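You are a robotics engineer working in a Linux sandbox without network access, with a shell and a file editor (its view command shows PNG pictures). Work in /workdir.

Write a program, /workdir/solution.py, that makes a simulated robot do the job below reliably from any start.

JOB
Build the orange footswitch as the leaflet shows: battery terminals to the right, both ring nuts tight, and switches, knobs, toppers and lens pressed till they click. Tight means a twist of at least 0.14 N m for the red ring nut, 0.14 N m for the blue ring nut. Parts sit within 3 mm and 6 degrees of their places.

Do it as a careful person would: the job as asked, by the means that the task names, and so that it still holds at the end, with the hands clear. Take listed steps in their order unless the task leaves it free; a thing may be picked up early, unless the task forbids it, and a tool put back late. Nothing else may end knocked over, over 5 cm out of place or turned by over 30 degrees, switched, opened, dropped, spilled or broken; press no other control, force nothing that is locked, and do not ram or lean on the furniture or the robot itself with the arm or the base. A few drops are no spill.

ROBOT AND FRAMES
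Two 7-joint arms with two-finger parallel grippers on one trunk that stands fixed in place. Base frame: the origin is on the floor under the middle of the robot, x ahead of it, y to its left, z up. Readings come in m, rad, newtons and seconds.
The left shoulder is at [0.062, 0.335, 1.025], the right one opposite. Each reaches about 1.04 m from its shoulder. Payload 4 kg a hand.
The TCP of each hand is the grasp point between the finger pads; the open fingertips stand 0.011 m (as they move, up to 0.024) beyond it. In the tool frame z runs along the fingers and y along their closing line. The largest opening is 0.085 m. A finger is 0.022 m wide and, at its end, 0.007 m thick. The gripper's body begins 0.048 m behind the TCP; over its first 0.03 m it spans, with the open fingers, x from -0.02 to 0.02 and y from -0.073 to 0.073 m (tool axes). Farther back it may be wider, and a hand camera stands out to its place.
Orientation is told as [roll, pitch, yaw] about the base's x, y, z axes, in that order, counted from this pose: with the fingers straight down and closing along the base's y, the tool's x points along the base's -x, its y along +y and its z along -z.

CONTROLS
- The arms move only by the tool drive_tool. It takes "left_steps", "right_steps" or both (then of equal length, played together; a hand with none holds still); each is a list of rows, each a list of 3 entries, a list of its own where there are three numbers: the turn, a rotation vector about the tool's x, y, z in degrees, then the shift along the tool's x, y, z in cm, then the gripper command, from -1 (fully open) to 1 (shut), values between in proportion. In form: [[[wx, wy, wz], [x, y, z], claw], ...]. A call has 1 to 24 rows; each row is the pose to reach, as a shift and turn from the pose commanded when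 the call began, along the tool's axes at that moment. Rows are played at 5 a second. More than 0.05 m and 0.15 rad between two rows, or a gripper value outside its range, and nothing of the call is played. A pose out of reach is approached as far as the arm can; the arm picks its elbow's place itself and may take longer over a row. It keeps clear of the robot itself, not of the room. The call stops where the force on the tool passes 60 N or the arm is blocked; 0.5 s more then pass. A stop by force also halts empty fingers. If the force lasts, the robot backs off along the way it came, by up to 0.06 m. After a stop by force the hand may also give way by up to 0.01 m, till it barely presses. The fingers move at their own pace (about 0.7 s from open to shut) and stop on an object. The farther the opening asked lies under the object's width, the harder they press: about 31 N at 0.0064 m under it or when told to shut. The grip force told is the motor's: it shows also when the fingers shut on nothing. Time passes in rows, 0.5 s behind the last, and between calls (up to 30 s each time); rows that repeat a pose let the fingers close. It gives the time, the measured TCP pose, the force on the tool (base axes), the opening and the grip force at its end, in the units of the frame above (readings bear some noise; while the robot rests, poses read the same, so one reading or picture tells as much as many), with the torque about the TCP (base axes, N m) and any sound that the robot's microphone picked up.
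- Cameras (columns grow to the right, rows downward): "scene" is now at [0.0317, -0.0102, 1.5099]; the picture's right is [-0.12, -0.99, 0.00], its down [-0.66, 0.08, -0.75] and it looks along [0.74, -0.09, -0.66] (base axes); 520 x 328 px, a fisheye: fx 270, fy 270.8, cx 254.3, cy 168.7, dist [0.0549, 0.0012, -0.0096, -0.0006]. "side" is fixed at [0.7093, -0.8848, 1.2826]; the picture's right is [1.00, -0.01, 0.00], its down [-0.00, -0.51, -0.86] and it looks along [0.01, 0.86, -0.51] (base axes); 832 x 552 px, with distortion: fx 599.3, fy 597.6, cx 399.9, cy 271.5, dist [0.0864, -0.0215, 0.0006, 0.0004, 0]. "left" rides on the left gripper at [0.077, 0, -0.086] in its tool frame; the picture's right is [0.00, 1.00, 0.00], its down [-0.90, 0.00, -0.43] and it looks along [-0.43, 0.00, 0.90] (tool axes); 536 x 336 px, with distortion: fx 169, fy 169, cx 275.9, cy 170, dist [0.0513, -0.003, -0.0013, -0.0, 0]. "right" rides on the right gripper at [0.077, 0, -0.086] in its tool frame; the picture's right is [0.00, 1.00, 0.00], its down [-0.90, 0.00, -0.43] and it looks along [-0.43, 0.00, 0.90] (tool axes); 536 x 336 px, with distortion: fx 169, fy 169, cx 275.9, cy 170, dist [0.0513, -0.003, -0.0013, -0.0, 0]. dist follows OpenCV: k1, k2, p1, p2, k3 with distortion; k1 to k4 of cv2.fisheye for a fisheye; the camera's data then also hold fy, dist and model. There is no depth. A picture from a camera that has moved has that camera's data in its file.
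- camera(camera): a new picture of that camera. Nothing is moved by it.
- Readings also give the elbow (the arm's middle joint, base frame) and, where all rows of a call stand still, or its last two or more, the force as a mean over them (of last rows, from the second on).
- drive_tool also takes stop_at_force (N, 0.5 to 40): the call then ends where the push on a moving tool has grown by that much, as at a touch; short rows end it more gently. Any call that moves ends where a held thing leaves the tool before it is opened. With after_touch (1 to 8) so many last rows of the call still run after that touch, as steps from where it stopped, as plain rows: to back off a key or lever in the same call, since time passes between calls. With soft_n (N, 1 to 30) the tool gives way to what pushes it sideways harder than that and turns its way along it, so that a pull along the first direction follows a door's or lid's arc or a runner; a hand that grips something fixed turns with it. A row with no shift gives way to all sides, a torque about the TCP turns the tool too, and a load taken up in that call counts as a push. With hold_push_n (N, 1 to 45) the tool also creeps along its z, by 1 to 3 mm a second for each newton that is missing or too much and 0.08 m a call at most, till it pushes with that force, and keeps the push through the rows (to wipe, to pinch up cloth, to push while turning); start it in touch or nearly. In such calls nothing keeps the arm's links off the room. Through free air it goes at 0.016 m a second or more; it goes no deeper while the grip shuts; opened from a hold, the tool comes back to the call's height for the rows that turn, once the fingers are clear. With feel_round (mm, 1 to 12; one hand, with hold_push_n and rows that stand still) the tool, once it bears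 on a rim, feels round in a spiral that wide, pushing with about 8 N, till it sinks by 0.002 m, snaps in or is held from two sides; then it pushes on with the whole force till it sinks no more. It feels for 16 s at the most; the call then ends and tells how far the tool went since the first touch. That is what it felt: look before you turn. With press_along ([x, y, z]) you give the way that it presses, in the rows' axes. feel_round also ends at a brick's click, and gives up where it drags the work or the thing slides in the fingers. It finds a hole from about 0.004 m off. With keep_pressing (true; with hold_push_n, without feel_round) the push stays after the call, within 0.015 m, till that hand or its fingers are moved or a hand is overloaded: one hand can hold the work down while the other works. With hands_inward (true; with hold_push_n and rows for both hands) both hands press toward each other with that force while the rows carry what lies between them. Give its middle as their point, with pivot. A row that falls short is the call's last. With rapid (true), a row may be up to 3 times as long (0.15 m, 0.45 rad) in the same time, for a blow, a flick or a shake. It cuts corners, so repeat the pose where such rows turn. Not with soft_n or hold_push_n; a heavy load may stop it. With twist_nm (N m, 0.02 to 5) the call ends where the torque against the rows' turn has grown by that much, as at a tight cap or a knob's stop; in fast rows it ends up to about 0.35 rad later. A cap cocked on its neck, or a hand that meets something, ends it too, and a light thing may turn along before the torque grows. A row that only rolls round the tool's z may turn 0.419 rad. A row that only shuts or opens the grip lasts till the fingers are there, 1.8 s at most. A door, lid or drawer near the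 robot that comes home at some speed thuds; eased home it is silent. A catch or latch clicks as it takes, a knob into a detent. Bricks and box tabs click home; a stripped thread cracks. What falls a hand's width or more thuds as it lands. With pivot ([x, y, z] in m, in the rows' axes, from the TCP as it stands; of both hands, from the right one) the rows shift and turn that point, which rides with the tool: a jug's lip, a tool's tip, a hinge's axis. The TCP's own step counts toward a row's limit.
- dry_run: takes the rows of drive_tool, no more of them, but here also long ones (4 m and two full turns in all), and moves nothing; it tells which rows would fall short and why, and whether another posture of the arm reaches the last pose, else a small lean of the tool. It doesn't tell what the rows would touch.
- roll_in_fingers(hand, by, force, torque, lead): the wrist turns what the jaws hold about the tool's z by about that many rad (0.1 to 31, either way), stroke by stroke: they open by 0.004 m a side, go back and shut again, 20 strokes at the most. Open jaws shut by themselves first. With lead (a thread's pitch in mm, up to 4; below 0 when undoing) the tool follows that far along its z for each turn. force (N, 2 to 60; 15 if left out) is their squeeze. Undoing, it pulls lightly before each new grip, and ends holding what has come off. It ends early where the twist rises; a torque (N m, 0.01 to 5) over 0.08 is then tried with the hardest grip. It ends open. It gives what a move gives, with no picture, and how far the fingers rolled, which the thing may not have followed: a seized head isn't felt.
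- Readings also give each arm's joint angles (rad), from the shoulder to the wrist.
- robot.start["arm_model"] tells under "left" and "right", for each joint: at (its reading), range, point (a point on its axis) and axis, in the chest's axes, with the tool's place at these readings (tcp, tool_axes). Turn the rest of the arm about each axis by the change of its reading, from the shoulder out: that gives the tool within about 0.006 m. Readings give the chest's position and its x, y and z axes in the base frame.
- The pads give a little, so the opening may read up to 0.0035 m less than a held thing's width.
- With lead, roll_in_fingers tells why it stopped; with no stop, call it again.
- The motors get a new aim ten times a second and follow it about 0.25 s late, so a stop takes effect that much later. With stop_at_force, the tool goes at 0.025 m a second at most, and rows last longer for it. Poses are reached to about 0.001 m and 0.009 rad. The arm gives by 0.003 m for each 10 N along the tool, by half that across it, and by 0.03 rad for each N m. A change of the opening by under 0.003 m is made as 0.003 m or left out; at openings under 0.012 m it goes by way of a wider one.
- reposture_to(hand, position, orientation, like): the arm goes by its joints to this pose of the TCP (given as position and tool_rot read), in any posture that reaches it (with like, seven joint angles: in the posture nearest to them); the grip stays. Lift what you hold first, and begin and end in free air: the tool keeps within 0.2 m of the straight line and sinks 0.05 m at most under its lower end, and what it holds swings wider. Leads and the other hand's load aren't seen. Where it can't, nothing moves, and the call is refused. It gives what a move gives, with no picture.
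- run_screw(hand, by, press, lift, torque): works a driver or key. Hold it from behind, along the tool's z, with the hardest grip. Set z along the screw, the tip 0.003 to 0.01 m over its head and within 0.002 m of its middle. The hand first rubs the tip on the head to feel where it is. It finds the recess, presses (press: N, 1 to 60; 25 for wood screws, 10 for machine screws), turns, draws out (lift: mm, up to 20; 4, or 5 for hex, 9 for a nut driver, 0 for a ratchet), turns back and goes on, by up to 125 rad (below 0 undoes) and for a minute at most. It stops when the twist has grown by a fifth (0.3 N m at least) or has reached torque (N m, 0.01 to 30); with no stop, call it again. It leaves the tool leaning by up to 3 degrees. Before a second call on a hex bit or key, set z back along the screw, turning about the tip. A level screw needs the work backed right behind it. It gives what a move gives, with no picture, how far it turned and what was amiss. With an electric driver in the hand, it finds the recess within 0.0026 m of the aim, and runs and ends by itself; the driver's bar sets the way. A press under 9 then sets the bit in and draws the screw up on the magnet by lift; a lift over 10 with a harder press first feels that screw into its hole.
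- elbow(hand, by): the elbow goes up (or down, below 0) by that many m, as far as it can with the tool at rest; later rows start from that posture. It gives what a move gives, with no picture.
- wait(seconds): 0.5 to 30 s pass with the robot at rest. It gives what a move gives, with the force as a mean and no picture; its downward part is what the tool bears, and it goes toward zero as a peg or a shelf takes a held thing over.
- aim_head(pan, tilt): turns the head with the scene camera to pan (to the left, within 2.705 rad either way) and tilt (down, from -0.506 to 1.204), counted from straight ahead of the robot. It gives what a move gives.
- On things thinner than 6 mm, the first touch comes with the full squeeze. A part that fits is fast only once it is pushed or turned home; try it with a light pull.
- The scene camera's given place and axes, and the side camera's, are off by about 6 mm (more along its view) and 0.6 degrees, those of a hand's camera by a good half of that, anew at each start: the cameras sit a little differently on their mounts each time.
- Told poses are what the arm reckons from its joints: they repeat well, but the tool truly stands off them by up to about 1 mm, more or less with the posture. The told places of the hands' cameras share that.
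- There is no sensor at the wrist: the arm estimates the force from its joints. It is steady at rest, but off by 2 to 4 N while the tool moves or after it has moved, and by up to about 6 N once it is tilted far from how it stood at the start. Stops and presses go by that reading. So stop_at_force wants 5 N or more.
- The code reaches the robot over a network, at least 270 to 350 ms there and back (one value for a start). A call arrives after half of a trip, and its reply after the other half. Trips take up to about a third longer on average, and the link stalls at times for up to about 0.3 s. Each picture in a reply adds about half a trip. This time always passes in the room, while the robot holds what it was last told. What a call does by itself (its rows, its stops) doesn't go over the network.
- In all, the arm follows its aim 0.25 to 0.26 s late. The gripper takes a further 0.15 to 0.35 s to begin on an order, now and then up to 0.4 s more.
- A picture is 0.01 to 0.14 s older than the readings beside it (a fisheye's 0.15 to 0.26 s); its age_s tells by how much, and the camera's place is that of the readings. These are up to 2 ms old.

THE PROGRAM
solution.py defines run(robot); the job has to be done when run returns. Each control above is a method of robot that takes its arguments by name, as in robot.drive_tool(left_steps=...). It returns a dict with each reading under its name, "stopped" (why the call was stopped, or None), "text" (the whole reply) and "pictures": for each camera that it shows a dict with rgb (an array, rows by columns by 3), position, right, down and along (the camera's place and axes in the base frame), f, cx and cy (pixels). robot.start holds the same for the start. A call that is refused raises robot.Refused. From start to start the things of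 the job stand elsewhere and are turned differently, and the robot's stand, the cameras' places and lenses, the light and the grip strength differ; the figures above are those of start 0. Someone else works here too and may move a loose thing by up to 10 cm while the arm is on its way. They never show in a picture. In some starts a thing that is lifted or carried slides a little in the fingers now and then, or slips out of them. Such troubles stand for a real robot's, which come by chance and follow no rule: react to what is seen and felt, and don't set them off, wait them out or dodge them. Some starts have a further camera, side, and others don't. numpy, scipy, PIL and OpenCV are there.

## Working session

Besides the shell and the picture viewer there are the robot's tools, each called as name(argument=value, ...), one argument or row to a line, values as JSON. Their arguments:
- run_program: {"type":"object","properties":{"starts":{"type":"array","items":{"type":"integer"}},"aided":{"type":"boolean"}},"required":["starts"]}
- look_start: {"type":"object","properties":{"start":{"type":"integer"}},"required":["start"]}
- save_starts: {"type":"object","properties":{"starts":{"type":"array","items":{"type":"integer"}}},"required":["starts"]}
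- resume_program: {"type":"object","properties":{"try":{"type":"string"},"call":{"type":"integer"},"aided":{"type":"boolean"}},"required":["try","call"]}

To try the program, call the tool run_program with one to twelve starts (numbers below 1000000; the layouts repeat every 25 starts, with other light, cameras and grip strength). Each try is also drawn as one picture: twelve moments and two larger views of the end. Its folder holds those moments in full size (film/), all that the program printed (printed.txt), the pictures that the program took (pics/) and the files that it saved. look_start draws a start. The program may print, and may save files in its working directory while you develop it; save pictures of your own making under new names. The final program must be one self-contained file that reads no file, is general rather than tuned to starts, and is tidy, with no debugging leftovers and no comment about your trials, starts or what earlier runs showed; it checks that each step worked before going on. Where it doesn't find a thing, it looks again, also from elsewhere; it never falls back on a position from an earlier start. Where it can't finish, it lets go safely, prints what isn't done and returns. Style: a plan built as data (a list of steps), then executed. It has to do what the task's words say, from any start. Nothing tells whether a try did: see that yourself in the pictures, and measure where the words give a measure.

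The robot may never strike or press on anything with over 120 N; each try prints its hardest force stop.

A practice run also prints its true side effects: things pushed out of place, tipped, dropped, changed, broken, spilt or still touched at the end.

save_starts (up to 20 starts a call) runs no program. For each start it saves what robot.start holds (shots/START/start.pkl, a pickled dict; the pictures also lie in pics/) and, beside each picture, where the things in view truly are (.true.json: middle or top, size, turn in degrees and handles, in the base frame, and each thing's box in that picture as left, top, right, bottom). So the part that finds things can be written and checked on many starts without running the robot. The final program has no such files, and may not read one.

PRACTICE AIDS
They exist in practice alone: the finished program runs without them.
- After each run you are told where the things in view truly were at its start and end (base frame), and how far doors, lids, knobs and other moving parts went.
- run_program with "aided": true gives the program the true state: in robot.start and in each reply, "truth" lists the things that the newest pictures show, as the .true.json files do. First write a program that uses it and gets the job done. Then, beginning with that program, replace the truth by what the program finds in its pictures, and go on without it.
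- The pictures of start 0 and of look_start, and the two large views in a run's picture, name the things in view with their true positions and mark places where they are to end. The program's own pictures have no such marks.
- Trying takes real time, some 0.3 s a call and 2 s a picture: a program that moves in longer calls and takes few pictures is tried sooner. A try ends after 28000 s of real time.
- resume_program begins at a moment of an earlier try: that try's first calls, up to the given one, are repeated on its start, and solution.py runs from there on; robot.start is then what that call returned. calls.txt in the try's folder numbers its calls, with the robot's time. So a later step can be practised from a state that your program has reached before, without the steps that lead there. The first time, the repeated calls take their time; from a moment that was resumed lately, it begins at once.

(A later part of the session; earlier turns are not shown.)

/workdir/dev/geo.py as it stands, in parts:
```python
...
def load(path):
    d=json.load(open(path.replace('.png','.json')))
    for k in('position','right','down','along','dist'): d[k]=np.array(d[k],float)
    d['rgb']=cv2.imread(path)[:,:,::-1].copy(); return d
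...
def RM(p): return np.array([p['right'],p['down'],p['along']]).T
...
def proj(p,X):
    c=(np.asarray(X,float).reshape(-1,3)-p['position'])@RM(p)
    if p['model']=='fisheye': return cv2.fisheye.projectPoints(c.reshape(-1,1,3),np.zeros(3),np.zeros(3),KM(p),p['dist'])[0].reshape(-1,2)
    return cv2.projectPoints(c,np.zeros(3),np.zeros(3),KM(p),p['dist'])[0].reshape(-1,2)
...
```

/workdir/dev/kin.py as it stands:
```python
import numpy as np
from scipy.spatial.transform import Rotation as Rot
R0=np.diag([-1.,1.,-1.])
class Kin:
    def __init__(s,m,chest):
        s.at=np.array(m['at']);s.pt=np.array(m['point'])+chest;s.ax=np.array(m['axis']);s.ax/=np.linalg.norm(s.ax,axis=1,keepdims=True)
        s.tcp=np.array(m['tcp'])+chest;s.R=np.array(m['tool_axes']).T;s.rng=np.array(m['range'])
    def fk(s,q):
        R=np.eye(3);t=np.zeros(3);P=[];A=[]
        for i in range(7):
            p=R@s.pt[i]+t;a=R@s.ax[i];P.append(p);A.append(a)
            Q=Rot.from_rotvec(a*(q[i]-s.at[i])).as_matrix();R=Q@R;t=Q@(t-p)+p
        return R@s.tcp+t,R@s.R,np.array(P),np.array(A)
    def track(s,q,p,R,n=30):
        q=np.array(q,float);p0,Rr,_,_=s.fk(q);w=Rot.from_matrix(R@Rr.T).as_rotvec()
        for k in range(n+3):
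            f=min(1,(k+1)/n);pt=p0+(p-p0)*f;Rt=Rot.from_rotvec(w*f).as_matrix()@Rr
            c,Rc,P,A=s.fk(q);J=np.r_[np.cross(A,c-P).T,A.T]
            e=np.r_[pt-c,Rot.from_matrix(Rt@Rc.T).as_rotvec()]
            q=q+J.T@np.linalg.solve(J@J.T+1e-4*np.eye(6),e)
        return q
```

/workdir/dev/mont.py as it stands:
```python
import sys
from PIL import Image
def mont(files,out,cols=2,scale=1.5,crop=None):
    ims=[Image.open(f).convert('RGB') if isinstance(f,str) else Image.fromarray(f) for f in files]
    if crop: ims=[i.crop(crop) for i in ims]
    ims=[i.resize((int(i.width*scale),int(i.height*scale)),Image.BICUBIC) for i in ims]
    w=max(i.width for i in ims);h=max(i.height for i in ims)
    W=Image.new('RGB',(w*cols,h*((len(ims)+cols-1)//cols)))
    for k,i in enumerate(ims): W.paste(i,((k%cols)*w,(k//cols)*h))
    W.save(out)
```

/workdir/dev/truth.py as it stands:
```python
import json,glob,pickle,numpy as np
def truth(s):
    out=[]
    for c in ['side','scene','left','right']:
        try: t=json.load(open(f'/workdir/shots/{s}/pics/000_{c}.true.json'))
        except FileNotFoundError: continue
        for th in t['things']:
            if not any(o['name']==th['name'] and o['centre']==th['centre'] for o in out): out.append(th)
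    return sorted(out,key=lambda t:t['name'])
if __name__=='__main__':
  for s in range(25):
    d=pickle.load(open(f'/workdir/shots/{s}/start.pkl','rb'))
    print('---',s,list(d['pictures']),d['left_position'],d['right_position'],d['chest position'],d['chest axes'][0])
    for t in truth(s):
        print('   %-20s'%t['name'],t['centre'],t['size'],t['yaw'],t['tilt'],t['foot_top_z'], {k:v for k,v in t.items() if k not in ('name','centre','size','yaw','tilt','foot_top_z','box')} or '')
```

```bash
cd /workdir; cat > dev/lib1.py <<'E'
import numpy as np, cv2, pickle, time
from scipy.spatial.transform import Rotation as Rot
E
sed -n '3,200p' dev/kin.py >> dev/lib1.py; cat >> dev/lib1.py <<'E'
np.set_printoptions(precision=4,suppress=True,linewidth=200)
def rv(w): return Rot.from_rotvec(w).as_matrix()
def logR(R): return Rot.from_matrix(R).as_rotvec()
def yt(yaw,tilt=0): return rv([0,0,np.radians(yaw)])@rv([0,np.radians(tilt),0])@R0
class Bot:
    def __init__(s,robot):
        s.r=robot; s.st=dict(robot.start); s.claw={'left':-1,'right':-1}; s.log=[]
        s.K={h:Kin(robot.start['arm_model'][h],robot.start['chest position']) for h in('left','right')} if 'arm_model' in robot.start else None
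    def upd(s,rep):
        s.st.update({k:v for k,v in rep.items()}); return rep
    def pose(s,h):
        return np.array(s.st[h+'_position']),Rot.from_euler('xyz',s.st[h+'_tool_rot']).as_matrix()@R0
    def go(s,h,p,R=None,claw=None,step=0.045,ang=0.14,fine=0,**kw):
        p=np.array(p,float);p0,Rc=s.pose(h)
        if R is None: R=Rc
        if claw is not None: s.claw[h]=claw
        z=(Rc.T@R)[:,2];ax=np.cross([0,0,1],z);sw=ax/(np.linalg.norm(ax)+1e-12)*np.arctan2(np.linalg.norm(ax),z[2])
        tw=logR(rv(sw).T@Rc.T@R)[2]
        q=s.st[h+'_joint angles'];q7=s.K[h].track(q,p,Rc@rv(sw))[6]
        sg=np.sign(s.K[h].ax[6]@s.K[h].R[:,2])
        tw=min((tw+k*2*np.pi for k in(-1,0,1)),key=lambda t:abs(q7+sg*t))
        d=Rc.T@(p-p0)
        n=max(1,int(np.ceil(max(np.linalg.norm(d)/step,np.hypot(np.linalg.norm(sw),tw)/ang))))
        k=0;Rb=np.eye(3);db=np.zeros(3)
        while k<n:
            m=min(n,k+20);rows=[]
            for i in range(k+1,m+1):
                f=i/n;Q=rv(sw*f)@rv([0,0,tw*f])
                rows.append([list(np.degrees(logR(Rb.T@Q))),list(100*Rb.T@(d*f-db)),s.claw[h]])
            rep=s.upd(s.r.drive_tool(**{h+'_steps':rows},**kw));Rb=Q;db=d*f;k=m
            if rep['stopped']: print('stopped',rep['stopped']);return rep
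        for i in range(fine):
            p0,Rc=s.pose(h);print('   err mm',1000*(p0-p),'mrad',1000*logR(Rc@R.T))
            rep=s.upd(s.r.drive_tool(**{h+'_steps':[[list(np.degrees(logR(Rc.T@R))),list(100*Rc.T@(p-p0)),s.claw[h]]]}))
        if fine: p0,Rc=s.pose(h);print('   end mm',1000*(p0-p),'mrad',1000*logR(Rc@R.T))
        return rep
    def grip(s,h,claw):
        s.claw[h]=claw
        return s.upd(s.r.drive_tool(**{h+'_steps':[[[0,0,0],[0,0,0],claw]]}))
    def pic(s,c,tag=''):
        rep=s.upd(s.r.camera(camera=c)); p=rep['pictures'][c]
        s.log.append((tag,c,p,{k:v for k,v in s.st.items() if k not in('pictures','text','arm_model')}))
        return p
    def save(s): pickle.dump(s.log,open('log.pkl','wb'))
E
cat dev/lib1.py > solution.py; cat >> solution.py <<'E'
def run(robot):
    b=Bot(robot); t=time.time()
    b.go('right',[0.66,-0.15,0.9],yt(30)); print('t',time.time()-t,b.st['clock'])
    for yaw,z,tilt in [(30,.82,0),(90,.815,0),(150,.82,0),(180,.84,0),(210,.815,0),(270,.82,0),(320,.82,0),(270,.81,-25),(180,.81,-25),(90,.81,-25),(90,.85,20)]:
        t=time.time();c=b.st['clock']
        r=b.go('right',[0.696,-0.1,z],yt(yaw,tilt),fine=2 if yaw in(30,90,150) else 0);t1=time.time(); b.pic('right','plate'); print(yaw,r['right_joint angles'],'real',round(t1-t,1),round(time.time()-t1,1),'sim',round(b.st['clock']-c,1))
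    b.go('right',[0.60,-0.1,0.84],yt(180))
    for c in(-1,-0.6,-0.2,0.1,0.3,0.5,0.7,0.85,1):
        r=b.grip('right',c); b.pic('right','finger'); print(c,r['right_width'],r['right_gripper_force'],b.st['right_width'])
    r=b.go('right',[0.60,-0.1,0.785],yt(180))
    r=b.go('right',[0.60,-0.1,0.76],yt(180),stop_at_force=6); print(r['text']); b.go('right',[0.60,-0.1,0.80],yt(180))
    for c in(0.5,0,-0.5,-1):
        b.grip('right',c);r=b.go('right',[0.60,-0.1,0.76],yt(180),stop_at_force=6,step=0.002); print(c,r['right_width'],r['right_position'],r['right_contact_force'],r['stopped']); b.go('right',[0.60,-0.1,0.79],yt(180))
    b.go('right',[0.60,-0.1,0.83],yt(180))
    for x,y,z,yaw,tilt in[(.74,-.34,.80,90,0),(.76,-.35,.80,30,-30),(.67,-.41,.80,30,-30),(.64,-.40,.80,90,0),(.55,-.423,.785,90,-30),(.55,-.423,.785,180,0)]:
        b.go('right',[x,y,z],yt(yaw,tilt)); b.pic('right','small')
    b.go('right',[0.6,-0.35,0.9],yt(180))
    print(b.upd(robot.reposture_to(hand='right',position=[0.6,-0.35,0.9],orientation=b.st['right_tool_rot'],like=[0,0.8,0,1.3,0,1.1,0]))['text'])
    b.go('left',[0.62,0.11,0.9],yt(0))
    for yaw,z,tilt in [(0,.83,0),(60,.82,0),(120,.83,0),(180,.82,0),(240,.83,0),(270,.82,-25),(0,.82,-25)]:
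        r=b.go('left',[0.681,0.11,z],yt(yaw,tilt)); b.pic('left','card'); print(yaw,r['left_joint angles'],r['left_elbow'])
    for x,y,z,yaw,tilt in[(.72,.26,.83,-20,-30),(.72,.26,.83,90,-30),(.72,.26,.83,180,0),(.77,.3,.83,90,0),(.62,.27,.81,90,0),(.62,.27,.81,150,-25),(.75,.084,.84,180,15),(.78,.084,.84,240,15),(.78,.084,.84,140,15)]:
        r=b.go('left',[x,y,z],yt(yaw,tilt)); b.pic('left','l'); print(yaw,r['left_position'],r['left_joint angles'],r['left_elbow'])
    b.save()
E
```

```text
(no output)
```

run_program(
  starts=[0],
)

```text
start 0: the program ran to its end; ended at 184 s after 118 calls; force stops 0; side effects: none; picture: runs/005_start0/film.png
truly, at the start (base frame, m): green battery middle [0.775, 0.311, 0.762], turned -77.0 degrees; nylon washer middle [0.786, -0.29, 0.766], turned -90.0 degrees; nylon washer middle [0.786, -0.37, 0.766], turned -90.0 degrees; circuit card middle [0.681, 0.11, 0.781], turned -90.0 degrees; orange cover middle [0.816, 0.084, 0.776], turned 179.0 degrees; red stomp switch middle [0.721, 0.26, 0.782], turned -90.0 degrees; red ring nut middle [0.74, -0.34, 0.761], turned 27.0 degrees; red switch topper middle [0.668, -0.235, 0.763], turned -77.0 degrees; blue stomp switch middle [0.611, 0.27, 0.767], turned -58.0 degrees; blue ring nut middle [0.72, -0.392, 0.761], turned -74.0 degrees; blue switch topper middle [0.622, -0.379, 0.763], turned 60.0 degrees; fluted knob middle [0.796, -0.46, 0.766], turned -90.0 degrees; fluted knob middle [0.763, -0.441, 0.766], turned -170.0 degrees; fluted knob middle [0.67, -0.444, 0.766], turned 32.0 degrees; yellow lens middle [0.533, -0.423, 0.751], turned 23.0 degrees; footswitch plate middle [0.696, -0.1, 0.772], turned -90.0 degrees
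truly, at the end (base frame, m): green battery middle [0.775, 0.312, 0.762], turned -77.0 degrees; nylon washer middle [0.786, -0.29, 0.766], turned -90.0 degrees; nylon washer middle [0.786, -0.37, 0.766], turned -90.0 degrees; circuit card middle [0.681, 0.11, 0.781], turned -90.0 degrees; orange cover middle [0.816, 0.084, 0.776], turned 179.0 degrees; red stomp switch middle [0.721, 0.26, 0.782], turned -90.0 degrees; red ring nut middle [0.74, -0.34, 0.761], turned 27.0 degrees; red switch topper middle [0.668, -0.235, 0.763], turned -77.0 degrees; blue stomp switch middle [0.611, 0.27, 0.767], turned -58.0 degrees; blue ring nut middle [0.72, -0.392, 0.761], turned -74.0 degrees; blue switch topper middle [0.622, -0.379, 0.763], turned 60.0 degrees; fluted knob middle [0.796, -0.46, 0.766], turned -90.0 degrees; fluted knob middle [0.763, -0.441, 0.766], turned -170.0 degrees; fluted knob middle [0.67, -0.444, 0.766], turned 32.0 degrees; yellow lens middle [0.533, -0.423, 0.751], turned 23.0 degrees; footswitch plate middle [0.696, -0.1, 0.772], turned -90.0 degrees
es on the row's line, as far along as the tool got
-1 0.0848 [0.6002, -0.1002, 0.768] [0.8, 0.6, 0.8] stopped in row 15 (right hand): the force on the tool changed by as much as was asked; the commanded pose now lies on the row's line, as far along as the tool got
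clock: 125.4
left_position: [0.4511, 0.0856, 1.052]
left_tool_rot: [0.004, 0.002, -0.002]
left_contact_force: [-0.3, -0.6, 0.0]
left_wrist_torque: [0.01, -0.06, -0.19]
left_width: 0.0853
left_gripper_force: 0.1
left_joint angles: [0.316, 0.4, -0.368, 1.367, 0.145, 1.405, 2.461]
left_elbow: [0.215, 0.2851, 1.4132]
right_position: [0.5999, -0.3497, 0.8998]
right_tool_rot: [-0.003, 0.002, 3.14]
right_contact_force: [0.2, 2.3, 0.6]
right_wrist_torque: [-0.35, 0.15, 0.08]
right_width: 0.0848
right_gripper_force: 0.0
right_joint angles: [-0.112, 0.675, -0.122, 1.379, 0.082, 1.091, -0.024]
right_elbow: [0.3201, -0.365, 1.3541]
chest position: [0.0001, -0.0001, 1.0248]
chest axes: [[1.0, 0.0, 0.0], [0.0, 1.0, 0.0], [0.0, 0.0, 1.0]]
head pan, tilt: [-0.115, 0.726]
0 [0.229, 1.052, -0.302, 0.862, 0.269, 1.251, 2.679] [0.4159, 0.253, 1.2351]
60 [0.316, 1.042, -0.065, 0.885, 0.061, 1.213, 1.714] [0.4069, 0.222, 1.237]
120 [0.389, 1.031, 0.133, 0.867, -0.117, 1.25, 0.77] [0.3962, 0.1979, 1.2399]
180 [0.468, 1.056, 0.358, 0.88, -0.328, 1.255, -0.18] [0.3911, 0.17, 1.2299]
240 [0.538, 1.059, 0.548, 0.892, -0.489, 1.293, -1.152] [0.3801, 0.146, 1.228]
270 [0.328, 1.016, 0.424, 1.098, -0.874, 1.189, -1.283] [0.402, 0.22, 1.2441]
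0 [0.922, 0.993, 0.946, 1.525, -1.037, 0.667, -2.8] [0.281, 0.0518, 1.25]
-20 [0.7188, 0.2584, 0.829] [0.131, 0.78, 0.152, 1.599, -0.778, 0.356, -2.161] [0.3551, 0.2971, 1.3229]
90 [0.7204, 0.261, 0.8314] [0.281, 1.213, -0.169, 0.602, 0.641, 1.548, 1.134] [0.44, 0.2261, 1.1729]
180 [0.7201, 0.2596, 0.83] [0.047, 1.052, -0.171, 0.838, 0.161, 1.257, -0.185] [0.425, 0.3191, 1.234]
90 [0.7697, 0.2998, 0.829] [-0.026, 1.264, -0.4, 0.394, 0.374, 1.517, 1.447] [0.4599, 0.3469, 1.1538]
90 [0.6203, 0.2714, 0.8111] [-0.129, 0.881, -0.438, 1.374, 0.414, 0.972, 1.169] [0.379, 0.3771, 1.2938]
150 [0.6203, 0.2691, 0.809] [0.152, 1.169, -0.101, 0.728, 0.225, 1.662, 0.284] [0.4439, 0.2769, 1.19]
180 [0.7488, 0.0841, 0.8388] [0.377, 1.035, -0.01, 0.864, 0.124, 1.011, -0.435] [0.398, 0.2021, 1.2401]
240 [0.7725, 0.0853, 0.8402] [0.428, 1.389, 0.257, 0.047, -0.026, 1.623, -1.244] [0.439, 0.163, 1.0991]
140 [0.7799, 0.0833, 0.8395] [0.257, 1.131, -0.108, 0.658, -0.002, 1.114, 0.412] [0.4291, 0.2392, 1.2049]
```

```bash
cd /workdir; head -78 runs/005_start0/printed.txt | cut -c1-170 | grep -v '^left\|^chest\|^head'
```

```text
t 1.457796335220337 2.9
   err mm [-0.3  0.8  1.1] mrad [-1.0047  1.7293  5.4012]
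   err mm [ 0.3  0.7 -1.9] mrad [ 7.5638  0.8883 -3.5883]
   end mm [-0.6 -0.2  0.5] mrad [-0.8455 -8.5607 -3.6163]
30 [0.08, 1.255, -1.021, 0.754, 0.962, 1.45, 2.951] real 3.0 0.7 sim 4.3
   err mm [ 0.5 -1.  -0.2] mrad [1.9996 4.0002 0.2077]
   err mm [ 0.1  0.7 -0.3] mrad [1.992  5.0032 3.2087]
   end mm [-0.5 -0.2  0.6] mrad [-8.9952 -3.0144  3.2171]
90 [0.272, 1.114, -0.241, 0.759, 0.236, 1.286, -2.016] real 8.2 0.7 sim 11.7
   err mm [-0.3 -0.1 -0.7] mrad [ 2.8174 -5.1051 -4.9864]
   err mm [-0.3  0.2  0.4] mrad [4.2254 3.3386 4.0011]
   end mm [0.3 0.3 0.1] mrad [-3.2304 -1.6013  2.0031]
150 [0.225, 1.131, -0.405, 0.742, 0.38, 1.319, -1.026] real 3.8 0.7 sim 5.2
180 [0.195, 1.133, -0.524, 0.712, 0.48, 1.382, -0.532] real 1.4 0.9 sim 2.1
210 [0.173, 1.168, -0.588, 0.742, 0.55, 1.34, -0.047] real 1.0 1.1 sim 2.1
270 [0.131, 1.194, -0.759, 0.749, 0.709, 1.375, 0.944] real 1.4 0.8 sim 2.9
320 [0.117, 1.222, -0.857, 0.724, 0.798, 1.421, 1.798] real 2.0 1.1 sim 2.7
270 [0.496, 1.45, -0.503, 0.106, 0.887, 1.817, 1.068] real 1.8 1.0 sim 2.7
180 [0.494, 1.459, -0.511, 0.07, 0.876, 1.836, 1.033] real 1.6 0.8 sim 1.9
   err mm [ 0.2  0.3 -1. ] mrad [-1.3169  4.5375 -4.6862]
   err mm [-0.5 -0.3  0.9] mrad [ 3.6807 -3.6089  5.5065]
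   end mm [-0.5  0.2 -0.9] mrad [ 1.6724 -1.8076  4.3569]
90 [-0.003, 1.087, -0.393, 0.991, -0.099, 1.019, -1.688] real 6.8 0.8 sim 8.8
   err mm [ 0.9 -0.3 -0.3] mrad [-2.9341  0.01   -6.7963]
   err mm [-0.9  0.7  0.2] mrad [-2.9353  1.8766  0.5169]
   end mm [ 0.4 -0.2  0.1] mrad [-2.9341 -0.0018  1.2037]
90 [0.487, 1.302, 0.023, 0.257, 0.295, 1.744, -2.021] real 3.6 0.8 sim 4.8
-1 0.0853 0.0 0.0853
-0.6 0.0685 0.1 0.0685
-0.2 0.0512 0.1 0.0512
0.1 0.0385 0.0 0.0385
0.3 0.0305 0.1 0.0305
0.5 0.0213 0.0 0.0213
0.7 0.0125 0.0 0.0125
0.85 0.0067 0.1 0.0067
1 0.0 24.4 0.0
stopped stopped in row 1 (right hand): the force on the tool changed by as much as was asked; the commanded pose now lies on the row's line, as far along as the tool got
clock: 74.9
right_position: [0.5996, -0.1005, 0.7808]
right_tool_rot: [-0.002, -0.005, -3.142]
right_contact_force: [0.6, 1.2, 2.1]
right_wrist_torque: [-0.36, 0.19, 0.19]
right_width: 0.0
right_gripper_force: 25.0
right_joint angles: [0.183, 0.976, -0.433, 1.278, 0.428, 0.983, -0.686]
right_elbow: [0.402, -0.273, 1.2629]
right joints allow a turn about the tool's z of: [3.316, -4.189]
stopped in row 1 (right hand): the force on the tool changed by as much as was asked; the commanded pose now lies on the row's line, as far along as the tool got
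stopped stopped in row 13 (right hand): the force on the tool changed by as much as was asked; the commanded pose now lies on the row's line, as far along as the tool got
0.5 0.0208 [0.5999, -0.0999, 0.781] [-0.2, 0.2, 1.3] stopped in row 13 (right hand): the force on the tool changed by as much as was asked; the commanded pose now lies on
stopped stopped in row 9 (right hand): the force on the tool changed by as much as was asked; the commanded pose now lies on the row's line, as far along as the tool got
0 0.0428 [0.6, -0.1, 0.7793] [0.3, 0.4, 1.7] stopped in row 9 (right hand): the force on the tool changed by as much as was asked; the commanded pose now lies on the row'
stopped stopped in row 11 (right hand): the force on the tool changed by as much as was asked; the commanded pose now lies on the row's line, as far along as the tool got
-0.5 0.064 [0.6005, -0.0993, 0.7751] [2.0, 1.1, 1.7] stopped in row 11 (right hand): the force on the tool changed by as much as was asked; the commanded pose now lies on
stopped stopped in row 15 (right hand): the force on the tool changed by as much as was asked; the commanded pose now lies on the row's line, as far along as the tool got
-1 0.0848 [0.6002, -0.1002, 0.768] [0.8, 0.6, 0.8] stopped in row 15 (right hand): the force on the tool changed by as much as was asked; the commanded pose now lies on t
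clock: 125.4
right_position: [0.5999, -0.3497, 0.8998]
right_tool_rot: [-0.003, 0.002, 3.14]
```

```bash
cd /workdir; python3 - <<'E'
import sys,glob,pickle; sys.path.insert(0,'dev')
from mont import *
L=pickle.load(open('runs/005_start0/log.pkl','rb'))
print([(i,l[0]) for i,l in enumerate(L)])
mont([L[i][2]['rgb'] for i in (11,13,15,17,19,1)],'dev/a.png',2,1.5)
E
```

```text
[(0, 'plate'), (1, 'plate'), (2, 'plate'), (3, 'plate'), (4, 'plate'), (5, 'plate'), (6, 'plate'), (7, 'plate'), (8, 'plate'), (9, 'plate'), (10, 'plate'), (11, 'finger'), (12, 'finger'), (13, 'finger'), (14, 'finger'), (15, 'finger'), (16, 'finger'), (17, 'finger'), (18, 'finger'), (19, 'finger'), (20, 'small'), (21, 'small'), (22, 'small'), (23, 'small'), (24, 'small'), (25, 'small'), (26, 'card'), (27, 'card'), (28, 'card'), (29, 'card'), (30, 'card'), (31, 'card'), (32, 'card'), (33, 'l'), (34, 'l'), (35, 'l'), (36, 'l'), (37, 'l'), (38, 'l'), (39, 'l'), (40, 'l'), (41, 'l')]
```

View /workdir/dev/a.png

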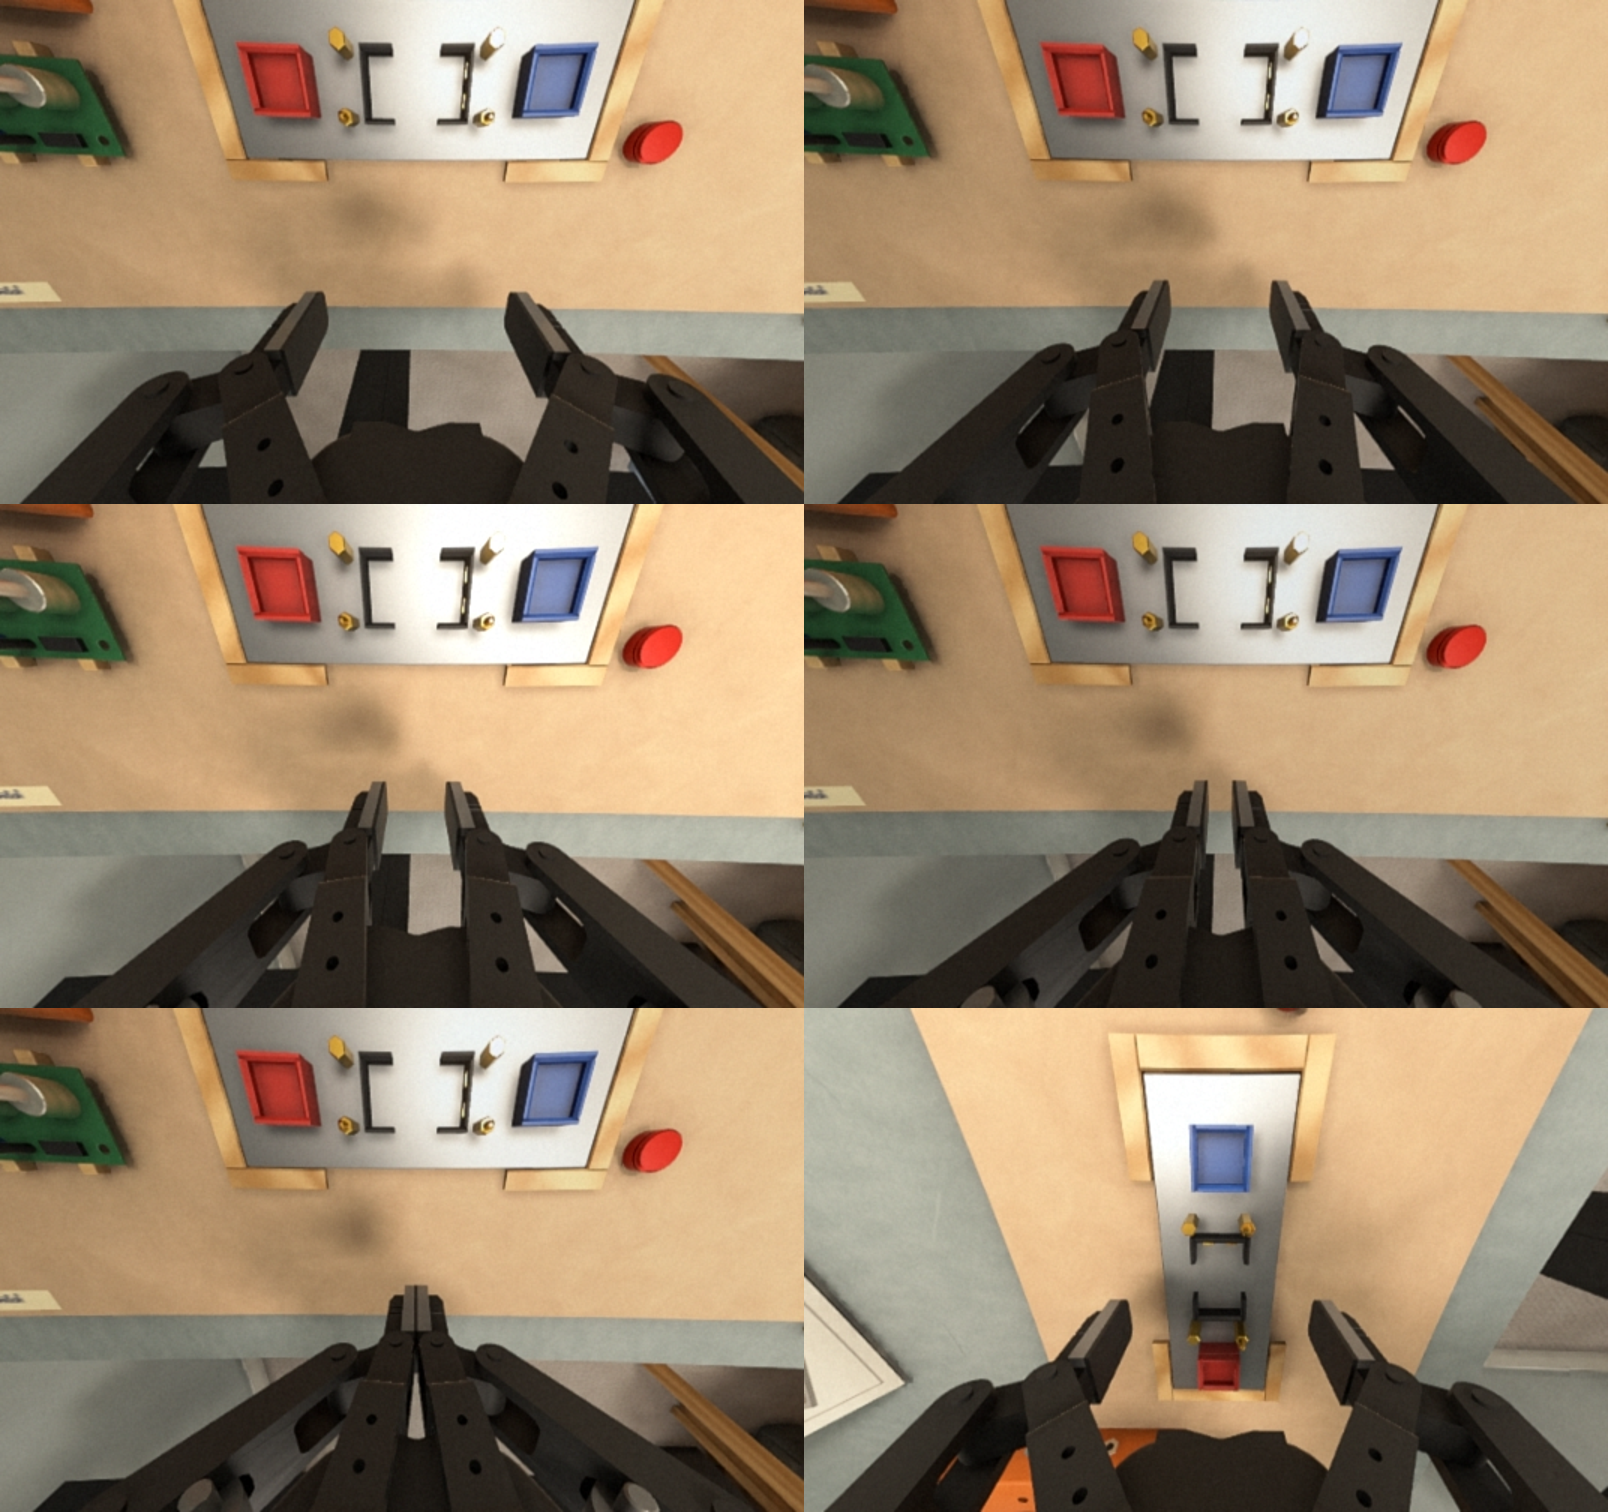

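```bash
cd /workdir; python3 - <<'E'
import sys,glob,pickle; sys.path.insert(0,'dev')
from mont import *
import numpy as np
L=pickle.load(open('runs/005_start0/log.pkl','rb'))
g=lambda a:(255*(a/255.)**0.7).astype(np.uint8)
c=lambda i,x,y,w=130,h=90:g(L[i][2]['rgb'][y:y+h,x:x+w])
mont([c(11,140,175),c(13,170,175),c(16,210,175),c(19,210,175)],'dev/a.png',2,5)
mont([L[i][2]['rgb'][30:230,130:420] for i in (20,21,22,24,32,33,34,37,38)],'dev/b.png',3,1.85)
E
```

```text
(no output)
```

View /workdir/dev/a.png

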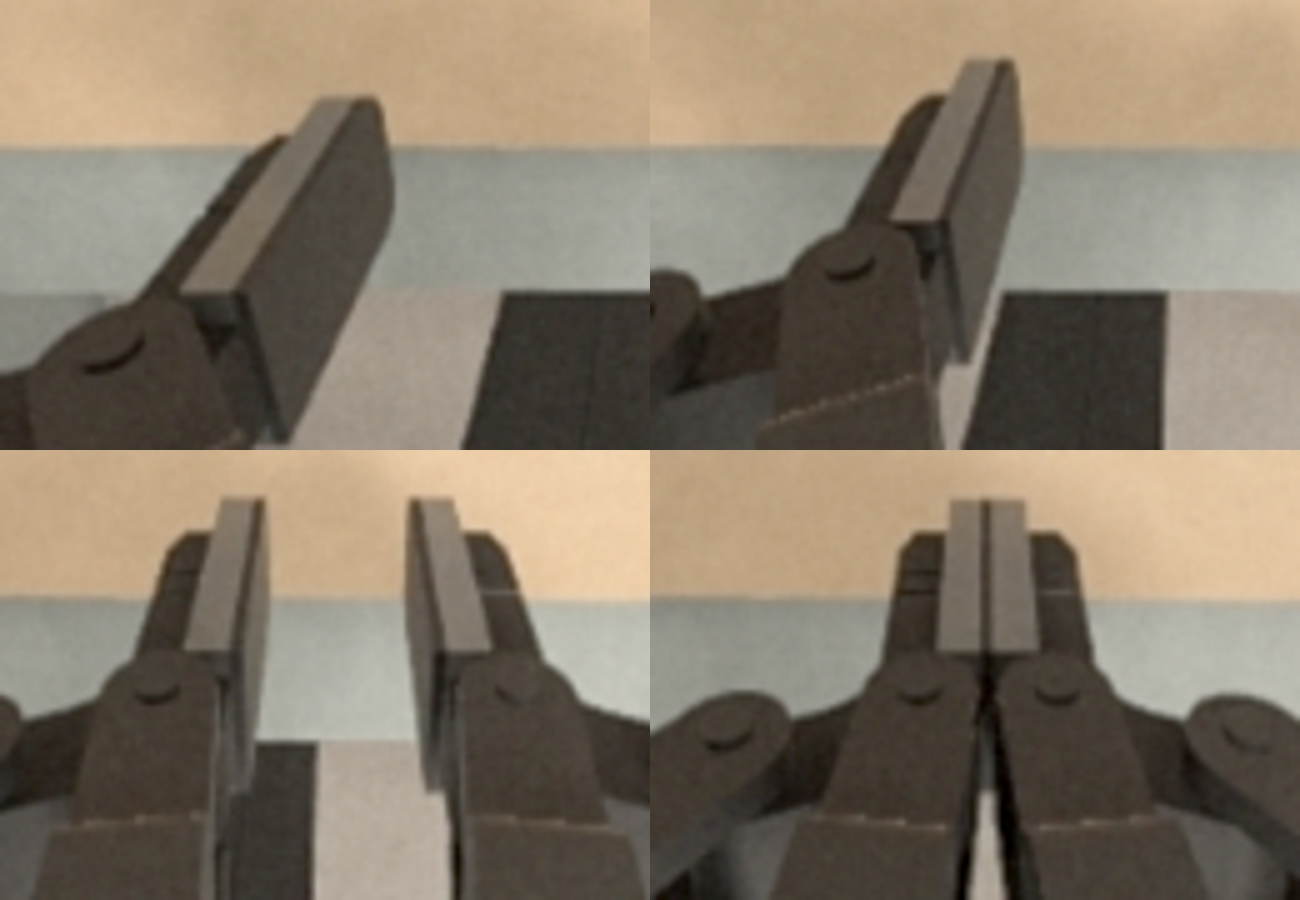

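View /workdir/dev/b.png

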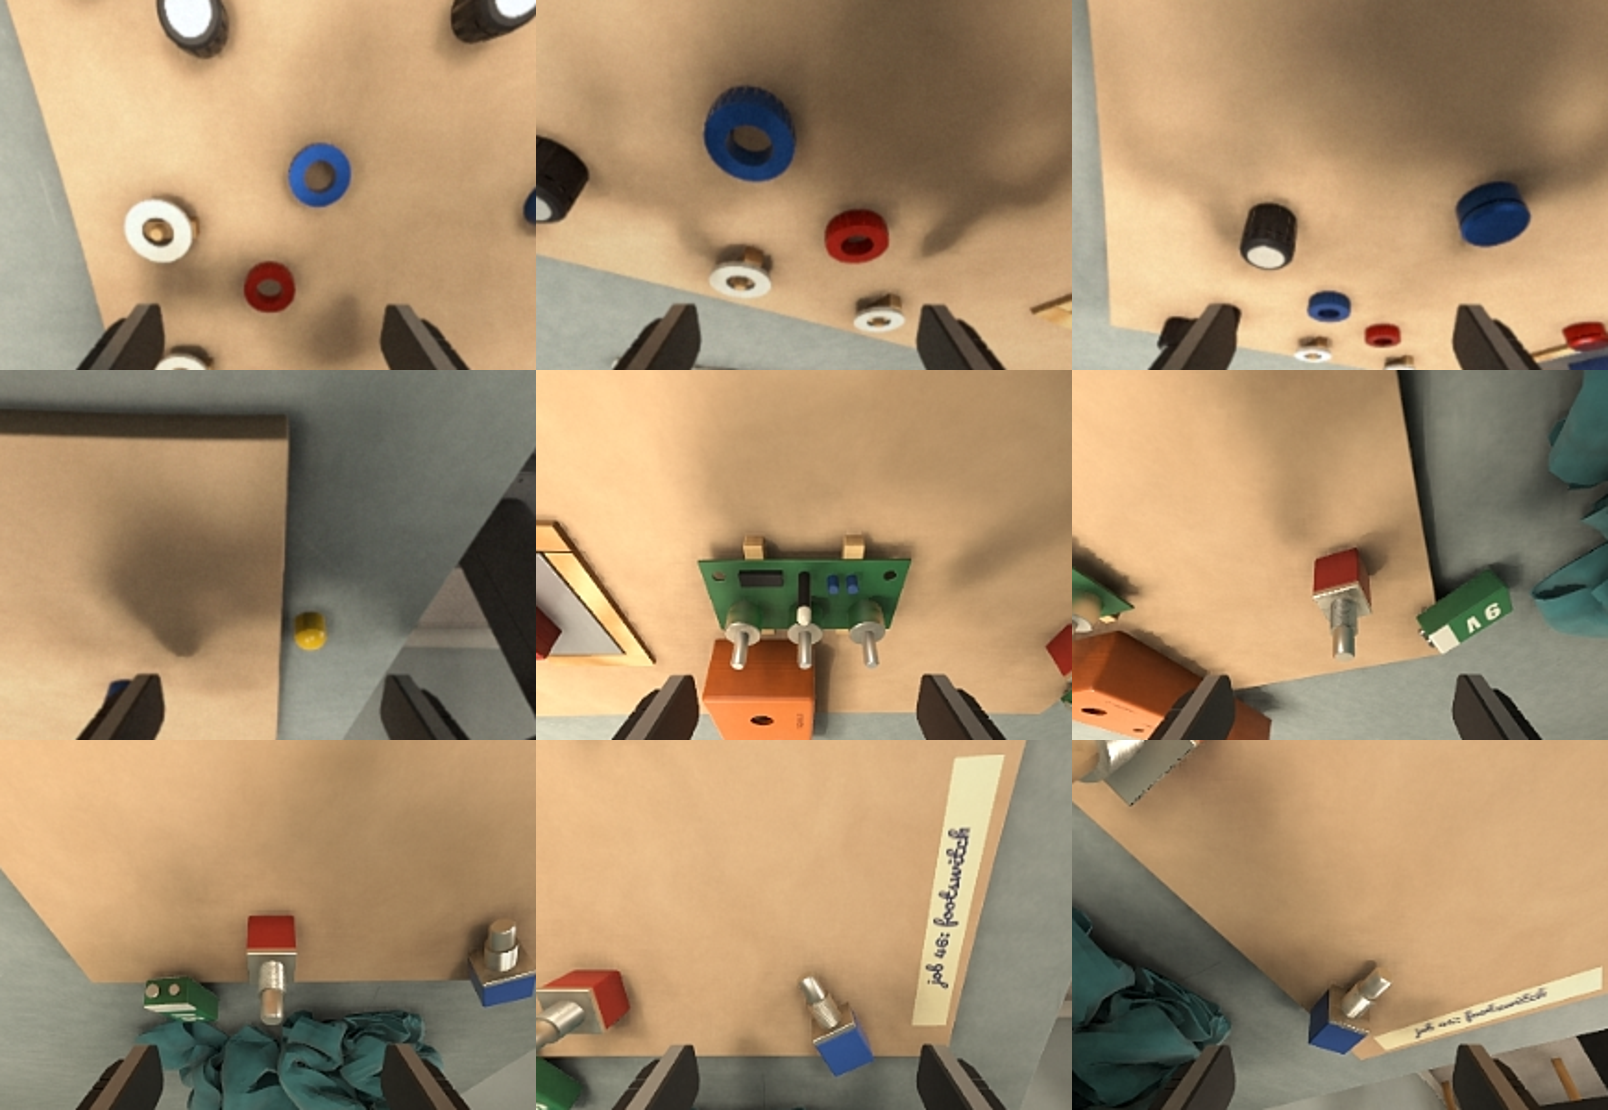

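```bash
cd /workdir; python3 - <<'E'
import sys,glob,pickle; sys.path.insert(0,'dev')
from kin import *
np.set_printoptions(precision=5,suppress=True,linewidth=200)
L=pickle.load(open('runs/005_start0/log.pkl','rb'))
for h in('left','right'):
    o=[]
    for tag,c,p,st in L:
        if c!=h: continue
        R=Rot.from_euler('xyz',st[h+'_tool_rot']).as_matrix()@R0
        o.append(np.r_[R.T@(p['position']-st[h+'_position']),R.T@p['along'],R.T@p['right']])
    print(np.mean(o,0),np.std(o,0))
for l in L[11:20]: print(l[2]['position'],l[2]['along'],l[3]['right_position'],l[3]['right_tool_rot'])
# colours of parts in all start pictures
import cv2,json
from geo import *
from truth import truth
rows={}
for s in range(25):
  for c in('left','right'):
    p=load(f'shots/{s}/pics/000_{c}.png');im=p['rgb'].astype(float)
    G=np.array([[x,y,.757] for x in np.arange(.57,.81,.01) for y in np.arange(-.3,.28,.01)]);uv=proj(p,G).round().astype(int)
    ok=(uv[:,0]>=0)&(uv[:,0]<536)&(uv[:,1]>=0)&(uv[:,1]<336);col=im[uv[ok,1],uv[ok,0]];col=col[(col[:,0]>col[:,2]*1.15)&(col[:,0]>90)]
    b=np.median(col,0)
    print(s,c,b,(b/b[0]).round(2),end='  |  ' if c=='left' else '\n')
E
```

```text
[ 0.07699 -0.00001 -0.08639 -0.43029 -0.00022  0.9027  -0.00072  1.      -0.00008] [0.00046 0.0003  0.00056 0.00149 0.00142 0.00071 0.002   0.00002 0.00132]
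[ 0.07655  0.00013 -0.0869  -0.43032 -0.00066  0.90266 -0.00121  1.00001  0.00016] [0.00046 0.00056 0.00022 0.00147 0.00113 0.00069 0.00187 0.00002 0.00069]
[ 0.6764 -0.1     0.9274] [-0.4296  0.0034 -0.903 ] [0.6002, -0.0998, 0.8407] [-0.004, 0.0, -3.14]
[ 0.6764 -0.1     0.9275] [-0.4295  0.0034 -0.903 ] [0.6002, -0.0998, 0.8407] [-0.004, 0.0, -3.14]
[ 0.6764 -0.1     0.9275] [-0.4294  0.0034 -0.9031] [0.6002, -0.0998, 0.8407] [-0.004, 0.002, -3.14]
[ 0.6764 -0.1001  0.9275] [-0.4294  0.0034 -0.9031] [0.6002, -0.0998, 0.8407] [-0.004, 0.002, -3.14]
[ 0.6765 -0.1001  0.9275] [-0.4293  0.0034 -0.9031] [0.6002, -0.0999, 0.8407] [-0.004, 0.002, -3.14]
[ 0.6765 -0.1001  0.9275] [-0.4293  0.0034 -0.9031] [0.6002, -0.0999, 0.8407] [-0.004, 0.002, -3.14]
[ 0.6765 -0.1001  0.9275] [-0.4294  0.0034 -0.9031] [0.6002, -0.0999, 0.8407] [-0.004, 0.002, -3.14]
[ 0.6765 -0.1001  0.9276] [-0.4293  0.0034 -0.9031] [0.6003, -0.0999, 0.8408] [-0.004, 0.002, -3.14]
[ 0.6765 -0.1001  0.9276] [-0.4292  0.0034 -0.9031] [0.6003, -0.0999, 0.8408] [-0.004, 0.002, -3.14]
0 left [226. 183. 136.] [1.   0.81 0.6 ]  |  0 right [231. 186. 139.] [1.   0.81 0.6 ]
1 left [171. 142. 113.] [1.   0.83 0.66]  |  1 right [233. 192. 153.] [1.   0.82 0.66]
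2 left [200. 163. 132.] [1.   0.82 0.66]  |  2 right [225. 192. 158.] [1.   0.85 0.7 ]
3 left [192. 158. 123.] [1.   0.82 0.64]  |  3 right [193. 157. 125.] [1.   0.81 0.65]
4 left [177. 143. 105.] [1.   0.81 0.59]  |  4 right [159. 130.  96.] [1.   0.82 0.6 ]
5 left [162. 125.  94.] [1.   0.77 0.58]  |  5 right [155. 121.  93.] [1.   0.78 0.6 ]
6 left [165. 139. 107.] [1.   0.84 0.65]  |  6 right [190. 150. 111.] [1.   0.79 0.58]
7 left [188. 161. 129.] [1.   0.86 0.69]  |  7 right [205. 167. 127.] [1.   0.81 0.62]
8 left [144. 123.  94.] [1.   0.85 0.65]  |  8 right [144. 120.  90.] [1.   0.83 0.62]
9 left [192. 160. 126.] [1.   0.83 0.66]  |  9 right [210. 168. 129.] [1.   0.8  0.61]
10 left [157. 128.  95.] [1.   0.82 0.61]  |  10 right [157. 129.  97.] [1.   0.82 0.62]
11 left [201. 168. 135.] [1.   0.84 0.67]  |  11 right [189.  152.  119.5] [1.   0.8  0.63]
12 left [199. 161. 126.] [1.   0.81 0.63]  |  12 right [202. 164. 129.] [1.   0.81 0.64]
13 left [167. 142. 115.] [1.   0.85 0.69]  |  13 right [151. 128. 102.] [1.   0.85 0.68]
14 left [213. 180. 150.] [1.   0.85 0.7 ]  |  14 right [210. 177. 145.] [1.   0.84 0.69]
15 left [189. 157. 119.] [1.   0.83 0.63]  |  15 right [188. 159. 123.] [1.   0.85 0.65]
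16 left [170. 140. 106.] [1.   0.82 0.62]  |  16 right [178. 144. 111.] [1.   0.81 0.62]
17 left [221. 178. 138.] [1.   0.81 0.62]  |  17 right [204. 170. 133.] [1.   0.83 0.65]
18 left [185. 155. 123.] [1.   0.84 0.66]  |  18 right [175.5 146.  116. ] [1.   0.83 0.66]
19 left [220. 186. 148.] [1.   0.85 0.67]  |  19 right [172. 142. 109.] [1.   0.83 0.63]
20 left [199. 164. 122.] [1.   0.82 0.61]  |  20 right [184. 147. 108.] [1.   0.8  0.59]
21 left [191. 148. 116.] [1.   0.77 0.61]  |  21 right [195. 153. 116.] [1.   0.78 0.59]
22 left [245. 200. 160.] [1.   0.82 0.65]  |  22 right [164. 145. 134.] [1.   0.88 0.82]
23 left [233.  212.5 174. ] [1.   0.91 0.75]  |  23 right [218. 185. 147.] [1.   0.85 0.67]
24 left [203. 170. 134.] [1.   0.84 0.66]  |  24 right [215. 177. 140.] [1.   0.82 0.65]
```

```bash
cd /workdir; python3 - <<'E'
import sys,glob,pickle; sys.path.insert(0,'dev')
from kin import *
from geo import RM
np.set_printoptions(precision=2,suppress=True,linewidth=200)
L=pickle.load(open('runs/005_start0/log.pkl','rb'))
d=pickle.load(open('shots/0/start.pkl','rb'))
a=np.arcsin(0.4303);M=np.array([[0,1,0],[-np.cos(a),0,-np.sin(a)],[-np.sin(a),0,np.cos(a)]]).T;m=np.array([0.077,0,-0.0864])
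for i,(tag,h,p,st) in enumerate(L):
    if 11<i<20: continue
    K=Kin(d['arm_model'][h],d['chest position'])
    R=Rot.from_euler('xyz',st[h+'_tool_rot']).as_matrix()@R0
    Rc=RM(p)@M.T; pc=p['position']-Rc@m
    f=K.fk(st[h+'_joint angles'])
    print(h,'read-cam',1000*(st[h+'_position']-pc),1000*Rot.from_matrix(R@Rc.T).as_rotvec(),'fk-cam',1000*(f[0]-pc),1000*Rot.from_matrix(f[1]@Rc.T).as_rotvec())
E
```

```text
right read-cam [ 0.8  -0.02 -0.45] [0.08 0.08 0.89] fk-cam [ 1.52 -0.38 -0.33] [-0.73 -1.8  -0.83]
right read-cam [ 0.57 -0.25 -0.52] [-1.48  0.69  0.74] fk-cam [ 1.57 -1.25 -0.46] [-1.64 -1.92 -0.76]
right read-cam [ 0.66  0.03 -0.81] [-1.46  0.24  0.86] fk-cam [0.71 0.63 0.06] [-0.54 -0.46  0.59]
right read-cam [ 0.53 -0.26 -0.62] [-0.16  0.44  3.21] fk-cam [ 0.31 -0.4  -1.34] [-1.34  1.68  4.1 ]
right read-cam [ 0.98 -0.12 -0.22] [0.11 1.3  2.68] fk-cam [ 0.67 -0.04 -0.37] [-0.16  0.86  2.85]
right read-cam [ 1.   -0.17 -0.56] [-1.1  -0.16  2.85] fk-cam [ 0.66  0.59 -1.08] [0.24 0.54 4.6 ]
right read-cam [ 0.36  0.68 -0.82] [0.03 2.19 1.12] fk-cam [ 0.85  1.19 -0.29] [1.25 1.35 2.05]
right read-cam [ 0.72  0.11 -1.  ] [ 0.69 -0.32 -1.63] fk-cam [ 1.23 -0.04 -0.72] [-0.62 -2.14 -2.34]
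right read-cam [ 0.66 -0.19 -0.51] [-0.25 -0.28 -0.21] fk-cam [ 0.71  0.19 -0.19] [-0.24 -0.02  0.67]
right read-cam [ 0.67 -0.75 -0.86] [ 7.07 -1.57  8.33] fk-cam [ 1.43 -0.78 -0.29] [ 6.22 -3.75 10.54]
right read-cam [ 0.67  0.08 -0.57] [-0.32 -0.31  0.34] fk-cam [ 0.71 -0.64 -1.11] [-2.84  0.88  0.09]
right read-cam [ 0.73 -0.09 -0.24] [-0.27  0.77  0.61] fk-cam [ 0.59 -0.98 -0.38] [-1.14  1.16 -0.83]
right read-cam [ 0.84 -0.36 -0.36] [ 0.69  1.38 -1.02] fk-cam [ 0.87  0.12 -0.2 ] [ 0.55  0.78 -1.58]
right read-cam [ 0.71 -0.17 -0.37] [-0.31 -0.01  0.21] fk-cam [ 1.13 -0.53  0.03] [-0.18 -1.08  0.82]
right read-cam [ 0.08 -0.14 -0.89] [-0.22  0.26  0.99] fk-cam [ 0.12 -1.04 -1.07] [-1.31  1.11 -0.24]
right read-cam [ 0.81 -0.65 -0.62] [-0.11 -0.53  2.99] fk-cam [ 0.46  0.11 -0.74] [-0.32  0.75  3.21]
right read-cam [ 0.54 -0.4  -1.12] [-1.31 -0.61  0.02] fk-cam [ 1.28  0.35 -0.84] [ 0.1  -1.12  1.56]
right read-cam [ 0.75 -0.3  -0.74] [0.64 0.18 3.9 ] fk-cam [ 1.33  0.14 -0.48] [-0.2  -1.52  4.19]
left read-cam [ 0.34 -0.01  0.49] [-1.58  2.31 -0.77] fk-cam [ 0.7 -0.6  0.5] [-1.23  0.58 -1.  ]
left read-cam [-0.29 -0.16 -1.  ] [-0.91  1.63  1.74] fk-cam [ 0.04 -0.77 -0.41] [-0.98  0.63  2.15]
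left read-cam [ 0.1  -0.13 -0.1 ] [-0.95  0.28 -3.04] fk-cam [ 0.2  -0.   -0.03] [-0.29 -0.34 -1.84]
left read-cam [ 0.17 -0.3   0.27] [-0.98 -0.08  0.5 ] fk-cam [-0.54 -1.09 -0.28] [-1.14  1.28 -0.46]
left read-cam [0.18 0.52 0.06] [-0.8  -0.2  -0.98] fk-cam [-0.03  0.37  0.58] [-1.18  0.72  0.52]
left read-cam [0.01 0.66 0.14] [-2.39  0.    2.15] fk-cam [-0.17 -0.13 -0.22] [-1.75  0.87  1.17]
left read-cam [0.03 0.57 0.18] [-3.23  0.04  3.14] fk-cam [0.38 0.22 0.58] [-2.74 -0.1   3.61]
left read-cam [-0.23  0.31  0.18] [-0.56 -0.39  0.57] fk-cam [0.11 0.2  0.68] [ 0.03 -0.81  0.52]
left read-cam [-0.26 -0.18 -0.06] [-0.7   0.51 -2.88] fk-cam [ 0.16 -1.01  0.29] [-1.64 -0.4  -2.03]
left read-cam [0.05 0.21 0.3 ] [-0.88  0.19  3.13] fk-cam [-0.01 -0.22  0.5 ] [-0.9  -0.1   2.59]
left read-cam [-0.1  -0.19 -0.14] [-2.26  0.17 -1.08] fk-cam [-0.55 -0.97 -0.24] [-1.75  2.46 -3.56]
left read-cam [-0.1   0.27  0.3 ] [ 0.11 -0.9   2.07] fk-cam [-0.17  0.64  0.27] [ 0.59 -1.72  1.89]
left read-cam [ 0.5  -0.02  0.18] [-0.01  0.87  3.23] fk-cam [0.94 0.47 1.03] [ 1.06 -2.52  4.27]
left read-cam [-1.35  0.52 -1.82] [2.9  4.64 2.94] fk-cam [-0.91  1.06 -1.8 ] [2.06 4.06 4.  ]
left read-cam [-0.02 -0.01  0.18] [0.25 0.27 1.24] fk-cam [ 0.1  -0.07 -0.05] [0.15 0.51 0.29]
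left read-cam [-0.17 -0.16 -0.07] [-1.42 -0.26 -0.71] fk-cam [-0.14  0.08 -0.4 ] [ 0.41  0.51 -0.18]
```

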